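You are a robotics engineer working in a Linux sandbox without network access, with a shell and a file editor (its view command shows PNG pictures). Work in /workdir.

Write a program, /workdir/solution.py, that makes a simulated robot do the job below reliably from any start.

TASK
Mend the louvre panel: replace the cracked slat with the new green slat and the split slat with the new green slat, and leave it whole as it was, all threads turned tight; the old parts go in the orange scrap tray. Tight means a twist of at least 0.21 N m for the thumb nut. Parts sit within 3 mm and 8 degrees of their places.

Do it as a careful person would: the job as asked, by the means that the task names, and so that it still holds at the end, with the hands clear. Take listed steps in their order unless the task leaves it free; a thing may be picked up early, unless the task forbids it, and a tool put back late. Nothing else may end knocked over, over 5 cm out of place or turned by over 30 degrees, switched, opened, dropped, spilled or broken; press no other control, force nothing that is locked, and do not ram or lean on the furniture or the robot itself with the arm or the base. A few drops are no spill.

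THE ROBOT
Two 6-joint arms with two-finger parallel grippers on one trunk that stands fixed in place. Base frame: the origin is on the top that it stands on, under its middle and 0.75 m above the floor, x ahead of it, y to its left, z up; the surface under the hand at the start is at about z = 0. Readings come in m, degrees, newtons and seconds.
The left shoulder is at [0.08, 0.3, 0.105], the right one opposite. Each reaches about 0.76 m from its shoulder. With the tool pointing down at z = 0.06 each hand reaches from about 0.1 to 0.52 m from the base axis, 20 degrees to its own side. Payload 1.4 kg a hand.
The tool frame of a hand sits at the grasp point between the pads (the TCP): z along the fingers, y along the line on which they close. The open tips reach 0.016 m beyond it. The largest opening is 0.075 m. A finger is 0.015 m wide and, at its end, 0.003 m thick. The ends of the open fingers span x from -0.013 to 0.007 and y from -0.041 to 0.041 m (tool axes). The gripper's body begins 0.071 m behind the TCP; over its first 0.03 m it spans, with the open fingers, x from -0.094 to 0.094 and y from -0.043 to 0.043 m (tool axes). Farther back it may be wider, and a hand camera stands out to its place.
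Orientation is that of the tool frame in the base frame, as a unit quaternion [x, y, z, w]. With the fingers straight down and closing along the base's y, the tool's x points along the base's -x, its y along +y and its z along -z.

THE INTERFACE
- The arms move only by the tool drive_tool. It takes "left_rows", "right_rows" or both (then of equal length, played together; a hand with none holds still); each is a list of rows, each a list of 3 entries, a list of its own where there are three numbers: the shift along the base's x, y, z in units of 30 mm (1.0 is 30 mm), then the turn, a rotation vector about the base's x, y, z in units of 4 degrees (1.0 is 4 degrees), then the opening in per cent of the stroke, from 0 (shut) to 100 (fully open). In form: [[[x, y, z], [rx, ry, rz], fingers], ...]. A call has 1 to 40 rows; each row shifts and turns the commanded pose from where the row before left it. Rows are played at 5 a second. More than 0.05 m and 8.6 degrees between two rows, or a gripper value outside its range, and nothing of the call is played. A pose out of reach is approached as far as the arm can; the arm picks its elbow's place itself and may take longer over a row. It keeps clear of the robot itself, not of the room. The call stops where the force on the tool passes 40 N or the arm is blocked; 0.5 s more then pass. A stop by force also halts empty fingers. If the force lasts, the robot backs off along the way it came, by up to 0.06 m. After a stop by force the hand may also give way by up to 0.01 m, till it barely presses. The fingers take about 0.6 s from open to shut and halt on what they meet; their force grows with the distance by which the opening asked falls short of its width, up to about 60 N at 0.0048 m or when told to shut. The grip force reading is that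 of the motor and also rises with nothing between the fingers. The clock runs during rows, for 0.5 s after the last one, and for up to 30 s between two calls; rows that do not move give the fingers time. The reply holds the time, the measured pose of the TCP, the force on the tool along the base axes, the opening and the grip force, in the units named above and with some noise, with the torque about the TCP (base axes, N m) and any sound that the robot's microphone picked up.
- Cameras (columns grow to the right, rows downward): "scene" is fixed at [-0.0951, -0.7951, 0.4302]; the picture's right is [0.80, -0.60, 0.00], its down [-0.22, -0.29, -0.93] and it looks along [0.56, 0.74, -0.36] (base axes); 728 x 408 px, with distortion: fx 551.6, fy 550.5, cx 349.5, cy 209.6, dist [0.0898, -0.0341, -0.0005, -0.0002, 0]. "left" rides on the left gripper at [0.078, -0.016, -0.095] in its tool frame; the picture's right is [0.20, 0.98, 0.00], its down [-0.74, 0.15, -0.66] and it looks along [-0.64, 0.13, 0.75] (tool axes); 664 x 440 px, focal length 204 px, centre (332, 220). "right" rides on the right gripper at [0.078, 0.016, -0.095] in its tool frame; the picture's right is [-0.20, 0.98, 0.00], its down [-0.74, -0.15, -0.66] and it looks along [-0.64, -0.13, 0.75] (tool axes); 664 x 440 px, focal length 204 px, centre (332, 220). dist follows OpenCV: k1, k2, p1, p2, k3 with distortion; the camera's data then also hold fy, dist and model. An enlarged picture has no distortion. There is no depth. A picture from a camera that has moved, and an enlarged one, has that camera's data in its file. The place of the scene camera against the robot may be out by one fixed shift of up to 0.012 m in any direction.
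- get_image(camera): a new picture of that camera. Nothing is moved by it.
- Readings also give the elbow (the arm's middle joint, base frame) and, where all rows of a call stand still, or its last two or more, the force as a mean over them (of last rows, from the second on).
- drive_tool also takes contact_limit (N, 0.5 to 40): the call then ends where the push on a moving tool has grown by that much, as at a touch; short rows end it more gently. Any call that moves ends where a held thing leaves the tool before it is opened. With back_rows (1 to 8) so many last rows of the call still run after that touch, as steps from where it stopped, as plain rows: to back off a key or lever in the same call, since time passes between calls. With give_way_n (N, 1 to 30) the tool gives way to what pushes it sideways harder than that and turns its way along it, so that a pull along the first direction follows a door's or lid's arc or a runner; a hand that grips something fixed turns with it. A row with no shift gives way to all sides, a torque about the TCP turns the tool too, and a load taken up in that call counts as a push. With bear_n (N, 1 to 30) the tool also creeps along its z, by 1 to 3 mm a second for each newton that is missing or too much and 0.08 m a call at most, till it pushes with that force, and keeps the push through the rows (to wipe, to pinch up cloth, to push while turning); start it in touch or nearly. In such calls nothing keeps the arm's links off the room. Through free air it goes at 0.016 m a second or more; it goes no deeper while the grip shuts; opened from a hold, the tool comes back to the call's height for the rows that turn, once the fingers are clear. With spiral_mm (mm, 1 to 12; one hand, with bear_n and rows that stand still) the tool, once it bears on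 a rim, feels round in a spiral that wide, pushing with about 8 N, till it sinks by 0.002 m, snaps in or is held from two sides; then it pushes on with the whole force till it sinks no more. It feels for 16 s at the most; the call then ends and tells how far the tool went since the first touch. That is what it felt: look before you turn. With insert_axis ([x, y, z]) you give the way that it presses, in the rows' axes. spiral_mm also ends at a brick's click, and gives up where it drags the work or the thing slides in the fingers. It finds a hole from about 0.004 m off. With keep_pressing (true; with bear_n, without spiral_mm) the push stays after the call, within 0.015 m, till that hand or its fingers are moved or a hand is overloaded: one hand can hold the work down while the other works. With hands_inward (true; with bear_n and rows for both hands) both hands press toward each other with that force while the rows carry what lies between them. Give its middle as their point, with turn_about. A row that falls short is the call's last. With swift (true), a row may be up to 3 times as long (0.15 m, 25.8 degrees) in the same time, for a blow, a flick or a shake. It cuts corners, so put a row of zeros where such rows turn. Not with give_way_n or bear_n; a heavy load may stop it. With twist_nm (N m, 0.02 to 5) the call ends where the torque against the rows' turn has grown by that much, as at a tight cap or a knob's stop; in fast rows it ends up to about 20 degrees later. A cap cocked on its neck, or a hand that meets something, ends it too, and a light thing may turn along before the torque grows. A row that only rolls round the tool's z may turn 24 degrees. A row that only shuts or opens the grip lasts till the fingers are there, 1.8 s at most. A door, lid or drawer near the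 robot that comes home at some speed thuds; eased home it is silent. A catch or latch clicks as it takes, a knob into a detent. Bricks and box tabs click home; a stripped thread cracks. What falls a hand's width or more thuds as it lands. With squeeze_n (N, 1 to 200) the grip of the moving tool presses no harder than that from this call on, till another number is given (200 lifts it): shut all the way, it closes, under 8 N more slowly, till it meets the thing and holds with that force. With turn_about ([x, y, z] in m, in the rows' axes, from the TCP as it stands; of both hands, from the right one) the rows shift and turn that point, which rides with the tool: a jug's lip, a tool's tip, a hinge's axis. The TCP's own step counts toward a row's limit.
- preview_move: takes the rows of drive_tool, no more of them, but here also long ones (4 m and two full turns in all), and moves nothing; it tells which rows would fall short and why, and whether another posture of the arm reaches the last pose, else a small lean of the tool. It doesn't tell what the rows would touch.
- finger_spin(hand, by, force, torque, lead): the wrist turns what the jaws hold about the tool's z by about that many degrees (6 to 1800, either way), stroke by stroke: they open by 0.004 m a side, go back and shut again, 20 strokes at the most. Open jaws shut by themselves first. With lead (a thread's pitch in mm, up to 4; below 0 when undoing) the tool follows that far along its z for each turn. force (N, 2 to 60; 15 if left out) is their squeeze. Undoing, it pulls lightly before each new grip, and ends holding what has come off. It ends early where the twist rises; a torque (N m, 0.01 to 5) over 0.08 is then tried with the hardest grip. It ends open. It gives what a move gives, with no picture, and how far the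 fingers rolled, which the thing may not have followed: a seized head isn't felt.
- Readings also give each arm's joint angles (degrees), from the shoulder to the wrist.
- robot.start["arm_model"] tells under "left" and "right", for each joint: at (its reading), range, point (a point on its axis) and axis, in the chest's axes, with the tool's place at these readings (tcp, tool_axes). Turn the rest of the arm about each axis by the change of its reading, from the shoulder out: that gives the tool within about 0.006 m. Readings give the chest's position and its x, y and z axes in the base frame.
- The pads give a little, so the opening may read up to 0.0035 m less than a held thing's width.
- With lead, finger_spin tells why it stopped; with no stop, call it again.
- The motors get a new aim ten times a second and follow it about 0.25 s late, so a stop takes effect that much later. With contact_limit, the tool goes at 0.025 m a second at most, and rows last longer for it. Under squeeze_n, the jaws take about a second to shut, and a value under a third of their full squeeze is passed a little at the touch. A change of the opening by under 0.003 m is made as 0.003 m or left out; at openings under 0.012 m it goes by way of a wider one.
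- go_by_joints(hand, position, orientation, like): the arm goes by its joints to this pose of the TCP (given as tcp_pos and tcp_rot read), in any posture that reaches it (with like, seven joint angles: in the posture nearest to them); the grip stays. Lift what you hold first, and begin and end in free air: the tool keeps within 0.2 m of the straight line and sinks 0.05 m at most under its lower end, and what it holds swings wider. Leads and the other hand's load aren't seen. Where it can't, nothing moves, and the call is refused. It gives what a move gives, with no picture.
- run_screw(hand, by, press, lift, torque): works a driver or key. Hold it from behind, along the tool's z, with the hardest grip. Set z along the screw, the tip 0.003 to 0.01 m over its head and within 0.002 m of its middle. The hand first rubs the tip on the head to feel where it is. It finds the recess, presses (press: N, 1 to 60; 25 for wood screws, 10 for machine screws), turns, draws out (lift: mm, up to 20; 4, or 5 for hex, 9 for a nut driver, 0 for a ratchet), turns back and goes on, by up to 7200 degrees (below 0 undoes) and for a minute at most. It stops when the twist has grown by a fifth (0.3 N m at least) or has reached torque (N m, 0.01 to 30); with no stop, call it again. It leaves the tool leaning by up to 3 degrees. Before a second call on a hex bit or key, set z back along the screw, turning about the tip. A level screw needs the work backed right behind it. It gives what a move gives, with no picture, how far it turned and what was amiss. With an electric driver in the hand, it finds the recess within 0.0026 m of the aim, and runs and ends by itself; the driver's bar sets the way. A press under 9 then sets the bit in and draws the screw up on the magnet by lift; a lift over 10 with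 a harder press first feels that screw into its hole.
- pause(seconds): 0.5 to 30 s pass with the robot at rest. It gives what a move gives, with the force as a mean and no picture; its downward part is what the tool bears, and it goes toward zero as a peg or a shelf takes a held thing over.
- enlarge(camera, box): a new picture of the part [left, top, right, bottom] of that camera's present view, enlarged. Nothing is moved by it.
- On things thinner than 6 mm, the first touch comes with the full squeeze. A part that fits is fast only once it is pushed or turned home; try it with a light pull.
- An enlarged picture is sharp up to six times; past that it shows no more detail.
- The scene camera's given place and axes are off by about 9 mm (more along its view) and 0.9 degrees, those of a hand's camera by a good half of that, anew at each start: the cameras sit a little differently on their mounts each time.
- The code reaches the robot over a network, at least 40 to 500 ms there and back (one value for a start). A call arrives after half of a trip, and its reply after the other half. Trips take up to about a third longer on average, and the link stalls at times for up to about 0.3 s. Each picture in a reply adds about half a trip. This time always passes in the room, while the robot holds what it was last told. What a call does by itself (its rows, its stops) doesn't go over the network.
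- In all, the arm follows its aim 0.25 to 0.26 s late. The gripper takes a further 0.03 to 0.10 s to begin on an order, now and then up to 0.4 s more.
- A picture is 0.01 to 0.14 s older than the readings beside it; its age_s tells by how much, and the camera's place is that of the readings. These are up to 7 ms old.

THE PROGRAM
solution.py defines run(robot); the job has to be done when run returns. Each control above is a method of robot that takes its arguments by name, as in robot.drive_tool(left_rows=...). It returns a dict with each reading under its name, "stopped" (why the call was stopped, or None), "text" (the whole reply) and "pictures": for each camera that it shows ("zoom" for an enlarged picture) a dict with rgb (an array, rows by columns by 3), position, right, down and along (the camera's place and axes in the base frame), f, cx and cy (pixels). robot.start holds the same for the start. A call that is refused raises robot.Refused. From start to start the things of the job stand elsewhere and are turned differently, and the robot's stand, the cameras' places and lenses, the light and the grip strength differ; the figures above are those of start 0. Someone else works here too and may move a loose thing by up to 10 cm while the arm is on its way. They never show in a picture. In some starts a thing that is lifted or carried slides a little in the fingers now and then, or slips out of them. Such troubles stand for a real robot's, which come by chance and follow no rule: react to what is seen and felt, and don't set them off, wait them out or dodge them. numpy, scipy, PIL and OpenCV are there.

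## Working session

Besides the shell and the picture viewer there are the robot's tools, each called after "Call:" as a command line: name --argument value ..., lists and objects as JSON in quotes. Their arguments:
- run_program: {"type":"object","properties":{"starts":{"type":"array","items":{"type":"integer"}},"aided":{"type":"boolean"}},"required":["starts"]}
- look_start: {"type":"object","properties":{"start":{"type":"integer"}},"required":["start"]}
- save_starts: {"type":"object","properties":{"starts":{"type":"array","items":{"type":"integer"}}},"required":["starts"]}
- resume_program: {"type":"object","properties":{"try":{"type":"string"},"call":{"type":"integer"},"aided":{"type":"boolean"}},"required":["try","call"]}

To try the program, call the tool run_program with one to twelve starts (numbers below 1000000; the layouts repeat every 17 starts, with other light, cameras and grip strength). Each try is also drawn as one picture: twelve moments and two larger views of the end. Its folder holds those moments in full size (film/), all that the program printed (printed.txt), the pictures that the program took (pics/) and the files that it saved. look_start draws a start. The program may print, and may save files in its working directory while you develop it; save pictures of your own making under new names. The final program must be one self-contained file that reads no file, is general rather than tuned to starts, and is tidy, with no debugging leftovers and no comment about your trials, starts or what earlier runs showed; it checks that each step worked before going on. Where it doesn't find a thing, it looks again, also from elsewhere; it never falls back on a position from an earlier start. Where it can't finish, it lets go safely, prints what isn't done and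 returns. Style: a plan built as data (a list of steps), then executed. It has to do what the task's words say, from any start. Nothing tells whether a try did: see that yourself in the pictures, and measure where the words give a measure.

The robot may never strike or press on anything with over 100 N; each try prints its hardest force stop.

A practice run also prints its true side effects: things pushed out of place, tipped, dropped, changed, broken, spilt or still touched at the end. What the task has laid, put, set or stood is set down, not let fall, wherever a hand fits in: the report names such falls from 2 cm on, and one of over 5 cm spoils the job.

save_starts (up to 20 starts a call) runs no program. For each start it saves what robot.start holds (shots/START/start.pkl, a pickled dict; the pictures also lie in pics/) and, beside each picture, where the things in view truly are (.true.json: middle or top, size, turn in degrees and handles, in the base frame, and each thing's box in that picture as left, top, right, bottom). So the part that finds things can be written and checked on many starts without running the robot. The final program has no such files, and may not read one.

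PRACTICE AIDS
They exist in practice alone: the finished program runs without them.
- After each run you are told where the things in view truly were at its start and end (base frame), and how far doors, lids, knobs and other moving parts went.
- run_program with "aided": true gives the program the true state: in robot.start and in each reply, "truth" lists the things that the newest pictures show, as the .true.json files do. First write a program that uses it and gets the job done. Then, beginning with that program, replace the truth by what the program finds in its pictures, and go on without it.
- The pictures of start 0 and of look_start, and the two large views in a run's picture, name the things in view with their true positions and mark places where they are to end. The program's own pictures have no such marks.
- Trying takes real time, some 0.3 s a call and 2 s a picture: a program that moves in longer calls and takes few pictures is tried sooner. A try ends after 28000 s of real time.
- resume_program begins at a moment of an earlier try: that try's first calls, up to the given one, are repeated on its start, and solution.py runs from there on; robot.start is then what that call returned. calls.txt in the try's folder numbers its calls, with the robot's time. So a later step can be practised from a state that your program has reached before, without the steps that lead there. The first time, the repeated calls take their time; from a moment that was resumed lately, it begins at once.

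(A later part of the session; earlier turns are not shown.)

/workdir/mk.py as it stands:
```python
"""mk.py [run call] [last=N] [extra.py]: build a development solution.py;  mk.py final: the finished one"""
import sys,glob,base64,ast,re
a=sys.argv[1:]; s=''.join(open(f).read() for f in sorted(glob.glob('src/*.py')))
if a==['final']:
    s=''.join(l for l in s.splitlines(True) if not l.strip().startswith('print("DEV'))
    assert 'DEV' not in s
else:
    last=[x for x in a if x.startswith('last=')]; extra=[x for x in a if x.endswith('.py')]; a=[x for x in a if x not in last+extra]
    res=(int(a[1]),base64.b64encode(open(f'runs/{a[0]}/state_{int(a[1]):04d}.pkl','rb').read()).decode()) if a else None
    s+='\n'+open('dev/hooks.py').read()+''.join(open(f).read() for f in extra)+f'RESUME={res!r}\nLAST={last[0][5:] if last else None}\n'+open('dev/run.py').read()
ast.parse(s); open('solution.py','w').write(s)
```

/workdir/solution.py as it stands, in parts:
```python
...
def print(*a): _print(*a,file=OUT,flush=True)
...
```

```bash
cd /workdir && python3 mk.py final && wc solution.py && python3 -m pyflakes solution.py 2>&1 | head; python3 - <<'E'
import ast,re,collections
s=open('solution.py').read(); t=ast.parse(s)
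defs=set()
for n in ast.walk(t):
    if isinstance(n,(ast.FunctionDef,ast.ClassDef)): defs.add(n.name)
    if isinstance(n,ast.Name) and isinstance(n.ctx,ast.Store): defs.add(n.id)
    if isinstance(n,ast.Attribute) and isinstance(n.ctx,ast.Store): defs.add(n.attr)
    if isinstance(n,(ast.Import,ast.ImportFrom)): defs|={(a.asname or a.name) for a in n.names}
used={n.id for n in ast.walk(t) if isinstance(n,ast.Name) and isinstance(n.ctx,ast.Load)}|{n.attr for n in ast.walk(t) if isinstance(n,ast.Attribute) and isinstance(n.ctx,ast.Load)}
print('unused',sorted(defs-used))
import builtins
args={a.arg for n in ast.walk(t) if isinstance(n,ast.arguments) for a in n.args+n.kwonlyargs+[x for x in (n.vararg,n.kwarg) if x]}
print('undefined',{n.id for n in ast.walk(t) if isinstance(n,ast.Name)}-defs-args-set(dir(builtins)))
for f in ast.walk(t):
    if isinstance(f,ast.FunctionDef):
        st={n.id for n in ast.walk(f) if isinstance(n,ast.Name) and isinstance(n.ctx,ast.Store)}|{a.arg for a in f.args.args}; ld={n.id for n in ast.walk(f) if isinstance(n,ast.Name) and isinstance(n.ctx,ast.Load)}
        if st-ld-{'_','self'}: print(f.name,st-ld)
print(max(len(l) for l in s.split('\n')))
E
grep -n -E "print\(|open\(|truth|pickle|imwrite" solution.py; cat src/c_vision.py
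```

```text
 1972 11368 94788 solution.py
python3.13: No module named pyflakes
unused ['_', '__init__', 'run']
undefined {'trouble'}
136
1744:    def lower_and_open(self, arm):
1961:            print(f"While trying to {name}: {trouble}.")
1970:            print("Not done:", "; ".join(name for name, *_ in PLAN[number:]))
1972:    print("The panel is mended.")
# ---------------------------------------------------------------- pictures

class View:
    """A picture of a hand camera, with the readings of its arm."""

    def __init__(self, picture, arm):
        self.arm = arm
        self.image = cv2.GaussianBlur(np.asarray(picture["rgb"], np.float32), (0, 0), 0.7)
        self.size = np.array(self.image.shape[1::-1])
        self.f, self.centre = picture["f"], np.array([picture["cx"], picture["cy"]])
        self.read = camera_pose(picture) @ inv(arm.given_mount)
        self.joints, self.opening = arm.joints, arm.opening

    @property
    def tool(self):
        return self.arm.true_pose(self.read, self.joints)

    @property
    def camera(self):
        return self.tool @ self.arm.mount

    def pixels(self, local):
        """Pixels of points that are given in the camera's frame."""
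        return local[..., :2] / np.maximum(local[..., 2:], 1e-4) * self.f + self.centre

    def rays(self, pixels):
        return np.c_[(pixels - self.centre) / self.f, np.ones(len(pixels))]

    def inside(self, local, margin=4):
        pixels = self.pixels(local)
        return (local[:, 2] > 0.02) & (pixels > margin).all(1) & (pixels < self.size - margin).all(1)

    def sample(self, pixels):
        grid = np.float32(pixels - 0.5)
        return cv2.remap(self.image, grid, None, cv2.INTER_LINEAR, borderMode=cv2.BORDER_REPLICATE)

    def hand(self):
        return moved(hand_solids(self.opening), self.tool)

    def colours(self, points, screens=()):
        """The colours at a grid of points in the room, and which of them are in sight."""
        camera = self.camera
        local = apply(inv(camera), points)
        seen = self.inside(local.reshape(-1, 3))
        rays = points.reshape(-1, 3)[seen] - camera[:3, 3]
        seen[seen] = cast(self.hand() + list(screens), camera[:3, 3], rays)[0] > 0.995
        return self.sample(self.pixels(local)), seen.reshape(points.shape[:-1])


def camera_pose(picture):
    T = shift(*picture["position"])
    T[:3, :3] = Rotation.from_matrix(np.c_[picture["right"], picture["down"], picture["along"]]).as_matrix()
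    return T


def greenness(rgb):
    return (rgb[..., 1] - rgb[..., 0]) / (rgb[..., 1] + rgb[..., 0] + 20)


def hue(rgb):
    red, green, blue = np.moveaxis(rgb, -1, 0)
    return np.degrees(np.arctan2(np.sqrt(3) * (green - blue), 2 * red - green - blue))


def table_like(rgb):
    """How far the hue lies from that of the table (degrees), and whether the colour is as full as the table's."""
    fullness = (rgb[..., 0] - rgb[..., 2]) / (rgb[..., 0] + 10)
    wood = (fullness > 0.35) & (np.abs(hue(rgb) - 37) < 14)
    if not wood.any():
        return hue(rgb), wood
    return hue(rgb) - np.median(hue(rgb)[wood]), fullness > 0.5 * np.median(fullness[wood])


def is_bare(rgb):
    off, full = table_like(rgb)
    return full & (np.abs(off) < 10)


def is_green(rgb):
    return np.clip(greenness(rgb) / 0.1, -1, 1)


def is_orange(rgb):
    off, full = table_like(rgb)
    return np.where(full & (off < -10) & (rgb[..., 0] > 60), 1.0, np.minimum(is_green(rgb), 0))


def is_brass(rgb):
    off, full = table_like(rgb)
    return np.where(full & (off < 30), np.clip(off / 5 - 1, -1, 1), -1.0)


# ---------------------------------------------------------------- coarse search in a view from above

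def search(view, look, around, reach, screens, count, cell=0.003):
    """The best places [(score, pose)] of a flat pattern that shows at each of some heights.

    tell(colours) is +1 on the thing's colour and -1 elsewhere. The pattern is a list of
    (half length in x, half length in y, expected value), each painted over the one before.
    """
    tell, patches, heights, yaws = look[:4]
    radius = int(np.hypot(*patches[0][:2]) / cell) + 1
    steps = np.arange(-int(reach / cell) - radius, int(reach / cell) + radius + 1) * cell
    x, y = np.meshgrid(around[0] + steps, around[1] + steps, indexing="ij")
    layers = [view.colours(np.dstack([x, y, np.full_like(x, height)]), screens) for height in heights]
    plan = np.float32(np.min([tell(colours) * seen for colours, seen in layers], 0))
    u, v = np.mgrid[-radius:radius + 1, -radius:radius + 1] * cell
    scores = []
    for yaw in np.radians(yaws):
        a, b = u * np.cos(yaw) + v * np.sin(yaw), v * np.cos(yaw) - u * np.sin(yaw)
        pattern = np.zeros(u.shape, np.float32)
        for half_x, half_y, value in patches:
            pattern[(np.abs(a) <= half_x) & (np.abs(b) <= half_y)] = value
        for side in (pattern > 0, pattern < 0):
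            pattern[side] /= 2 * side.sum()
        scores.append(cv2.matchTemplate(plan, pattern, cv2.TM_CCORR))
    best, best_yaw = np.max(scores, 0), np.argmax(scores, 0)
    x, y = x[radius:-radius, radius:-radius], y[radius:-radius, radius:-radius]
    found = []
    for _ in range(count):
        k = np.unravel_index(best.argmax(), best.shape)
        found.append((float(best[k]), flat(x[k], y[k], yaws[best_yaw[k]])))
        best[np.hypot(x - x[k], y - y[k]) < 0.03] = -1
    return found


# ---------------------------------------------------------------- fitting a model to the edges in pictures

def model_edges(view, solids, others, pose):
    """Points on the visible edges of a model, their pixels and normals, and the step in greenness across them."""
    to_camera = inv(view.camera) @ pose
    eye = inv(to_camera)[:3, 3]
    points, tangents, owners = [], [], []
    for k, solid in enumerate(solids):
        faces_eye = solid.normals @ eye > solid.offsets
        for a, b, f, g, smooth in solid.edges:
            if faces_eye[f] != faces_eye[g] or (faces_eye[f] and not smooth):
                start, along = solid.corners[a], solid.corners[b] - solid.corners[a]
                length = np.linalg.norm(along) / np.linalg.norm(start + along / 2 - eye) * view.f
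                n = int(np.clip(round(length / 5), 1, 150))
                points.append(start + (np.arange(n)[:, None] + 0.5) / n * along)
                tangents += [along] * n
                owners += [k] * n
    points, tangents, owners = np.vstack([np.zeros((0, 3))] + points), np.reshape(tangents, (-1, 3)), np.array(owners)
    keep = view.inside(apply(to_camera, points))
    points, tangents, owners = points[keep], tangents[keep] @ to_camera[:3, :3].T, owners[keep]
    local = apply(to_camera, points)
    pixels = view.pixels(local)
    along = tangents[:, :2] * local[:, 2:] - local[:, :2] * tangents[:, 2:]
    normals = along[:, ::-1] * [1, -1] / (np.linalg.norm(along, axis=1)[:, None] + 1e-12)

    scene = solids + moved(view.hand() + list(others), inv(pose))
    colours = np.array([s.colour for s in scene] + [PLAIN])
    (depth_a, hit_a, face_a), (depth_b, hit_b, face_b) = [
        cast(scene, eye, view.rays(pixels + 0.8 * s * normals) @ to_camera[:3, :3]) for s in both(1)]
    slack = 1.5 * MM + 4 * local[:, 2] / view.f
    keep = ((hit_a == owners) | (hit_b == owners)) & (np.minimum(depth_a, depth_b) > local[:, 2] - slack)
    keep &= (colours[hit_a] != HAND) & (colours[hit_b] != HAND)
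    keep &= (np.abs(depth_a - depth_b) > slack) | ((face_a * face_b).sum(1) < 0.85) | (colours[hit_a] != colours[hit_b])
    green_step = np.nan_to_num(GREENNESS[colours[hit_b]] - GREENNESS[colours[hit_a]])
    return points[keep], pixels[keep], normals[keep], green_step[keep]


def picture_edges(view, pixels, normals, green_step, reach):
    """Offsets and strengths of the three clearest edges across each model edge point."""
    steps = np.arange(-reach - 1.5, reach + 1.51, 0.5)
    across = pixels[:, None] + steps[None, :, None] * normals[:, None]
    along = (normals[:, ::-1] * [-1, 1])[:, None]
    profile = np.mean([view.sample(across + a * along) for a in (-1.5, 0, 1.5)], 0)
    slope = np.linalg.norm(profile[:, 2:] - profile[:, :-2], axis=2)
    before, here, after = slope[:, :-2], slope[:, 1:-1], slope[:, 2:]
    peak = (here > before) & (here >= after)
    offsets = steps[2:-2] + peak * 0.25 * (after - before) / (np.abs(2 * here - before - after) + 1e-6)
    contrast = here / np.sqrt(profile[:, 2:-2].mean(2) + 10)
    green = np.pad(greenness(profile), ((0, 0), (2, 2)), mode="edge")
    agrees = np.clip((green[:, 8:] - green[:, :-8]) / (0.3 * green_step[:, None] + 1e-9), 0, 1)
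    strength = peak * np.clip((contrast - 0.2) / 0.8, 0, 1) * np.where(green_step[:, None] != 0, agrees, 0.6)
    order = np.argsort(-strength - 1e-4 * here * peak, axis=1)[:, :3]
    return np.take_along_axis(offsets, order, 1), np.take_along_axis(strength, order, 1)


def fit(views, solids, guess, spread, others=(), reaches=(6, 3, 1.5)):
    """The pose of a model that fits the views, and the share of its edges that is found there.

    The share is that of the worst supported direction of motion, so it is low for a half match.
    spread: how far the pose may lie from the guess, along and about its own axes (mm, degrees).
    reaches: how far edges are looked for in each round (mm).
    """
    prior = np.diag(np.r_[np.array(spread[:3]) * MM, np.radians(spread[3:])] ** -2.0)
    pose, share = guess, 0.0
    for reach_mm in reaches:
        measured = []
        for view in views:
            points, pixels, normals, green_step = model_edges(view, solids, others, pose)
            keep = (green_step != 0) | (reach_mm < 5) | (np.count_nonzero(green_step) < 30)
            if keep.sum() >= 8:
                points, pixels, normals, green_step = points[keep], pixels[keep], normals[keep], green_step[keep]
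                to_camera = inv(view.camera)
                reach = max(2.5, round(reach_mm * MM * view.f / np.median(apply(to_camera @ pose, points)[:, 2])))
                telling = (green_step != 0) | (np.count_nonzero(green_step) < 30)
                measured.append((view, to_camera, reach, points, pixels, normals, telling,
                                 *picture_edges(view, pixels, normals, green_step, reach)))
        if sum(len(entry[3]) for entry in measured) < 20:
            return pose, 0.0
        for narrowing in np.geomspace(0.7, 0.15, 6):
            H, b = prior.copy(), -prior @ to_twist(inv(guess) @ pose)
            expected, found = prior.copy(), prior.copy()
            for view, to_camera, reach, points, pixels, normals, telling, offsets, strengths in measured:
                sigma = max(reach * narrowing, 0.6)
                local = apply(to_camera @ pose, points)
                misses = offsets - ((view.pixels(local) - pixels) * normals).sum(1)[:, None]
                weights = strengths / (1 + (misses / sigma) ** 2) ** 2
                pick = np.arange(len(points)), weights.argmax(1)
                pull = np.c_[normals, -(normals * local[:, :2]).sum(1) / local[:, 2]] * view.f / local[:, 2:]
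                pull = pull @ (to_camera @ pose)[:3, :3]
                J = np.c_[pull, np.cross(points, pull)]
                weight = weights[pick] / max(sigma, 1.5) ** 2
                H += J.T @ (J * weight[:, None])
                b += J.T @ (weight * misses[pick])
                near = np.abs(misses[pick]) < np.maximum(1.5, MM * view.f / local[:, 2])
                near &= telling & (strengths[pick] > 0.1)
                expected += J[telling].T @ J[telling]
                found += J[near].T @ J[near]
            pose = pose @ from_twist(np.linalg.solve(H, b))
        share = float(np.linalg.eigvals(np.linalg.solve(expected, found)).real.min())
    return pose, share


# ---------------------------------------------------------------- wide search in all six freedoms

DIRECTIONS = 8


def edge_distances(view, tell, known):
    """For each direction and pixel: how far it is to an edge beside a thing's colour that known solids do not explain."""
    blur = 0.5 + view.f / 800
    root = cv2.GaussianBlur(np.sqrt(view.image + 25), (0, 0), blur)
    slopes = np.array([cv2.Sobel(root, cv2.CV_32F, *order) for order in ((1, 0), (0, 1))]) * 100 * blur
    dx, dy = np.take_along_axis(slopes, (slopes ** 2).sum(0).argmax(2)[None, ..., None], 3)[..., 0]
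    least = max(50, 3.5 * np.percentile(np.hypot(dx, dy), 40))
    edges = cv2.Canny(np.int16(dx), np.int16(dy), least, 1.8 * least, L2gradient=True) > 0
    coloured = (tell(view.image) > 0) & (view.image.max(2) > 30)
    edges &= cv2.dilate(np.uint8(coloured), np.ones((2 * round(view.f / 70) + 1,) * 2)) > 0
    _, pixels, normals, _ = model_edges(view, list(known), (), np.eye(4))
    maps = []
    for direction in np.arange(DIRECTIONS) * np.pi / DIRECTIONS:
        along, limit = np.array([-np.sin(direction), np.cos(direction)]), np.sin(np.pi / DIRECTIONS)
        blank = np.uint8(~edges | (np.abs(dx * along[0] + dy * along[1]) > limit * np.hypot(dx, dy)))
        strokes = pixels[np.abs(normals @ along) < 1.5 * limit][:, None] + np.outer(both(4), along)
        cv2.polylines(blank, list(np.int32(strokes)), False, 1, max(5, round(view.f / 90)))
        maps.append(cv2.distanceTransform(blank, cv2.DIST_L2, 3))
    return np.array(maps)


def edge_match(views, maps, model, poses, slack):
    """For a stack of poses: the share of a model's outline that lies within about slack of edges in the views."""
    points, tangents, first, second, smooth = model
    matched, total = 0, 1e-9
    for view, distances in zip(views, maps):
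        to_camera = inv(view.camera) @ poses
        R, t = np.float32(to_camera[:, :3, :3]), np.float32(to_camera[:, :3, 3:])
        eye = -(R * t).sum(1)
        faces = [eye @ normals.T > (normals * points).sum(1) for normals in (first, second)]
        (x, y, z), (dx, dy, dz) = np.swapaxes(R @ np.float32(points.T) + t, 0, 1), np.swapaxes(R @ np.float32(tangents.T), 0, 1)
        z = np.maximum(z, 0.02)
        du, dv = dx - x / z * dz, dy - y / z * dz
        length = np.hypot(du, dv) * ((faces[0] != faces[1]) | (faces[0] & ~smooth))
        u, v = [np.clip(a / z * view.f + c, 0, n - 1).astype(int) for a, c, n in zip((x, y), view.centre, view.size)]
        k = np.round(np.arctan2(-du, dv) / np.pi * DIRECTIONS).astype(int) % DIRECTIONS
        near = 1 / (1 + (distances[k, v, u] * z / (view.f * slack)) ** 2)
        inside = (0 < u) & (u < view.size[0] - 1) & (0 < v) & (v < view.size[1] - 1)
        matched, total = matched + (length * np.where(inside, near, 0.25)).sum(1), total + length.sum(1)
    return matched / total


def support(views, maps, solids, pose, others):
    """How much of a model's visible outline lies on edges in the views, less a third of all of it."""
    total = 0.0
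    for view, distances in zip(views, maps):
        points, pixels, normals, _ = model_edges(view, solids, others, pose)
        scale = apply(inv(view.camera) @ pose, points)[:, 2] / view.f
        k = np.round(np.arctan2(normals[:, 1], normals[:, 0]) / np.pi * DIRECTIONS).astype(int) % DIRECTIONS
        miss = distances[k, np.int32(pixels[:, 1]), np.int32(pixels[:, 0])] / np.maximum(1.5, 0.6 * MM / scale)
        total += (scale * (1 / (1 + miss ** 2) - 1 / 3)).sum()
    return total


def seek(views, solids, tell, guesses, spread, others):
    """The pose of a model, anywhere near one of some guesses, with its share as in fit and its support.

    spread: how far it may lie from a guess, along and about the model's own axes (mm, degrees).
    """
    random = np.random.default_rng(0)
    maps = [edge_distances(view, tell, others) for view in views]
    model = edge_points(solids, 0.008)
    size = np.ptp(model[0], axis=0)
    wide = np.r_[np.array(spread[:3]) * MM, np.radians(spread[3:])]
    narrow = np.minimum(wide, np.r_[np.maximum(size / 30, 2 * MM), 6 * MM / (size.sum() - size)])

    def match(poses, slack):
        parts = np.array_split(poses.reshape(-1, 4, 4), poses.size // 8000 + 1)
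        return np.concatenate([edge_match(views, maps, model, part, slack) for part in parts]).reshape(poses.shape[:-2])

    fits = [(guesses[0], 0.0, 0.0)]
    for guess in guesses:
        poses = guess @ from_twist(random.normal(size=(6000, 6)) * wide)
        poses = poses[np.argsort(-match(poses, 4 * MM))[:32]]
        for scale in np.geomspace(2, 0.3, 24):
            steps = random.normal(size=(20, 6)) * narrow * scale * (random.random((20, 6)) < 0.5)
            tries = poses[:, None] @ from_twist(np.r_[np.zeros((1, 6)), steps])
            scores = match(tries, 2 * MM * scale ** 0.7)
            poses = tries[np.arange(len(tries)), scores.argmax(1)]
        tried = []
        for pose in poses[np.argsort(-scores.max(1))]:
            fresh = len(tried) < 3 and all(distance(pose, other, 0.03) > 4 * MM for other in tried)
            if fresh and overlap(apply(pose, model[0]), others) < 8 * MM:
                tried.append(pose)
                pose, share = fit(views, solids, pose, np.minimum(spread, 8), others, (3, 1.5, 1.5))
                if overlap(apply(pose, model[0]), others) < 5 * MM:
                    fits.append((pose, share, support(views, maps, solids, pose, others)))
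    print("DEV seek", [v.n for v in views], [("%.3f %.2f" % (m, s), fmt(p)) for p, s, m in sorted(fits, key=lambda entry: -entry[2])[:3]])
    return max(fits, key=lambda entry: entry[2])
```

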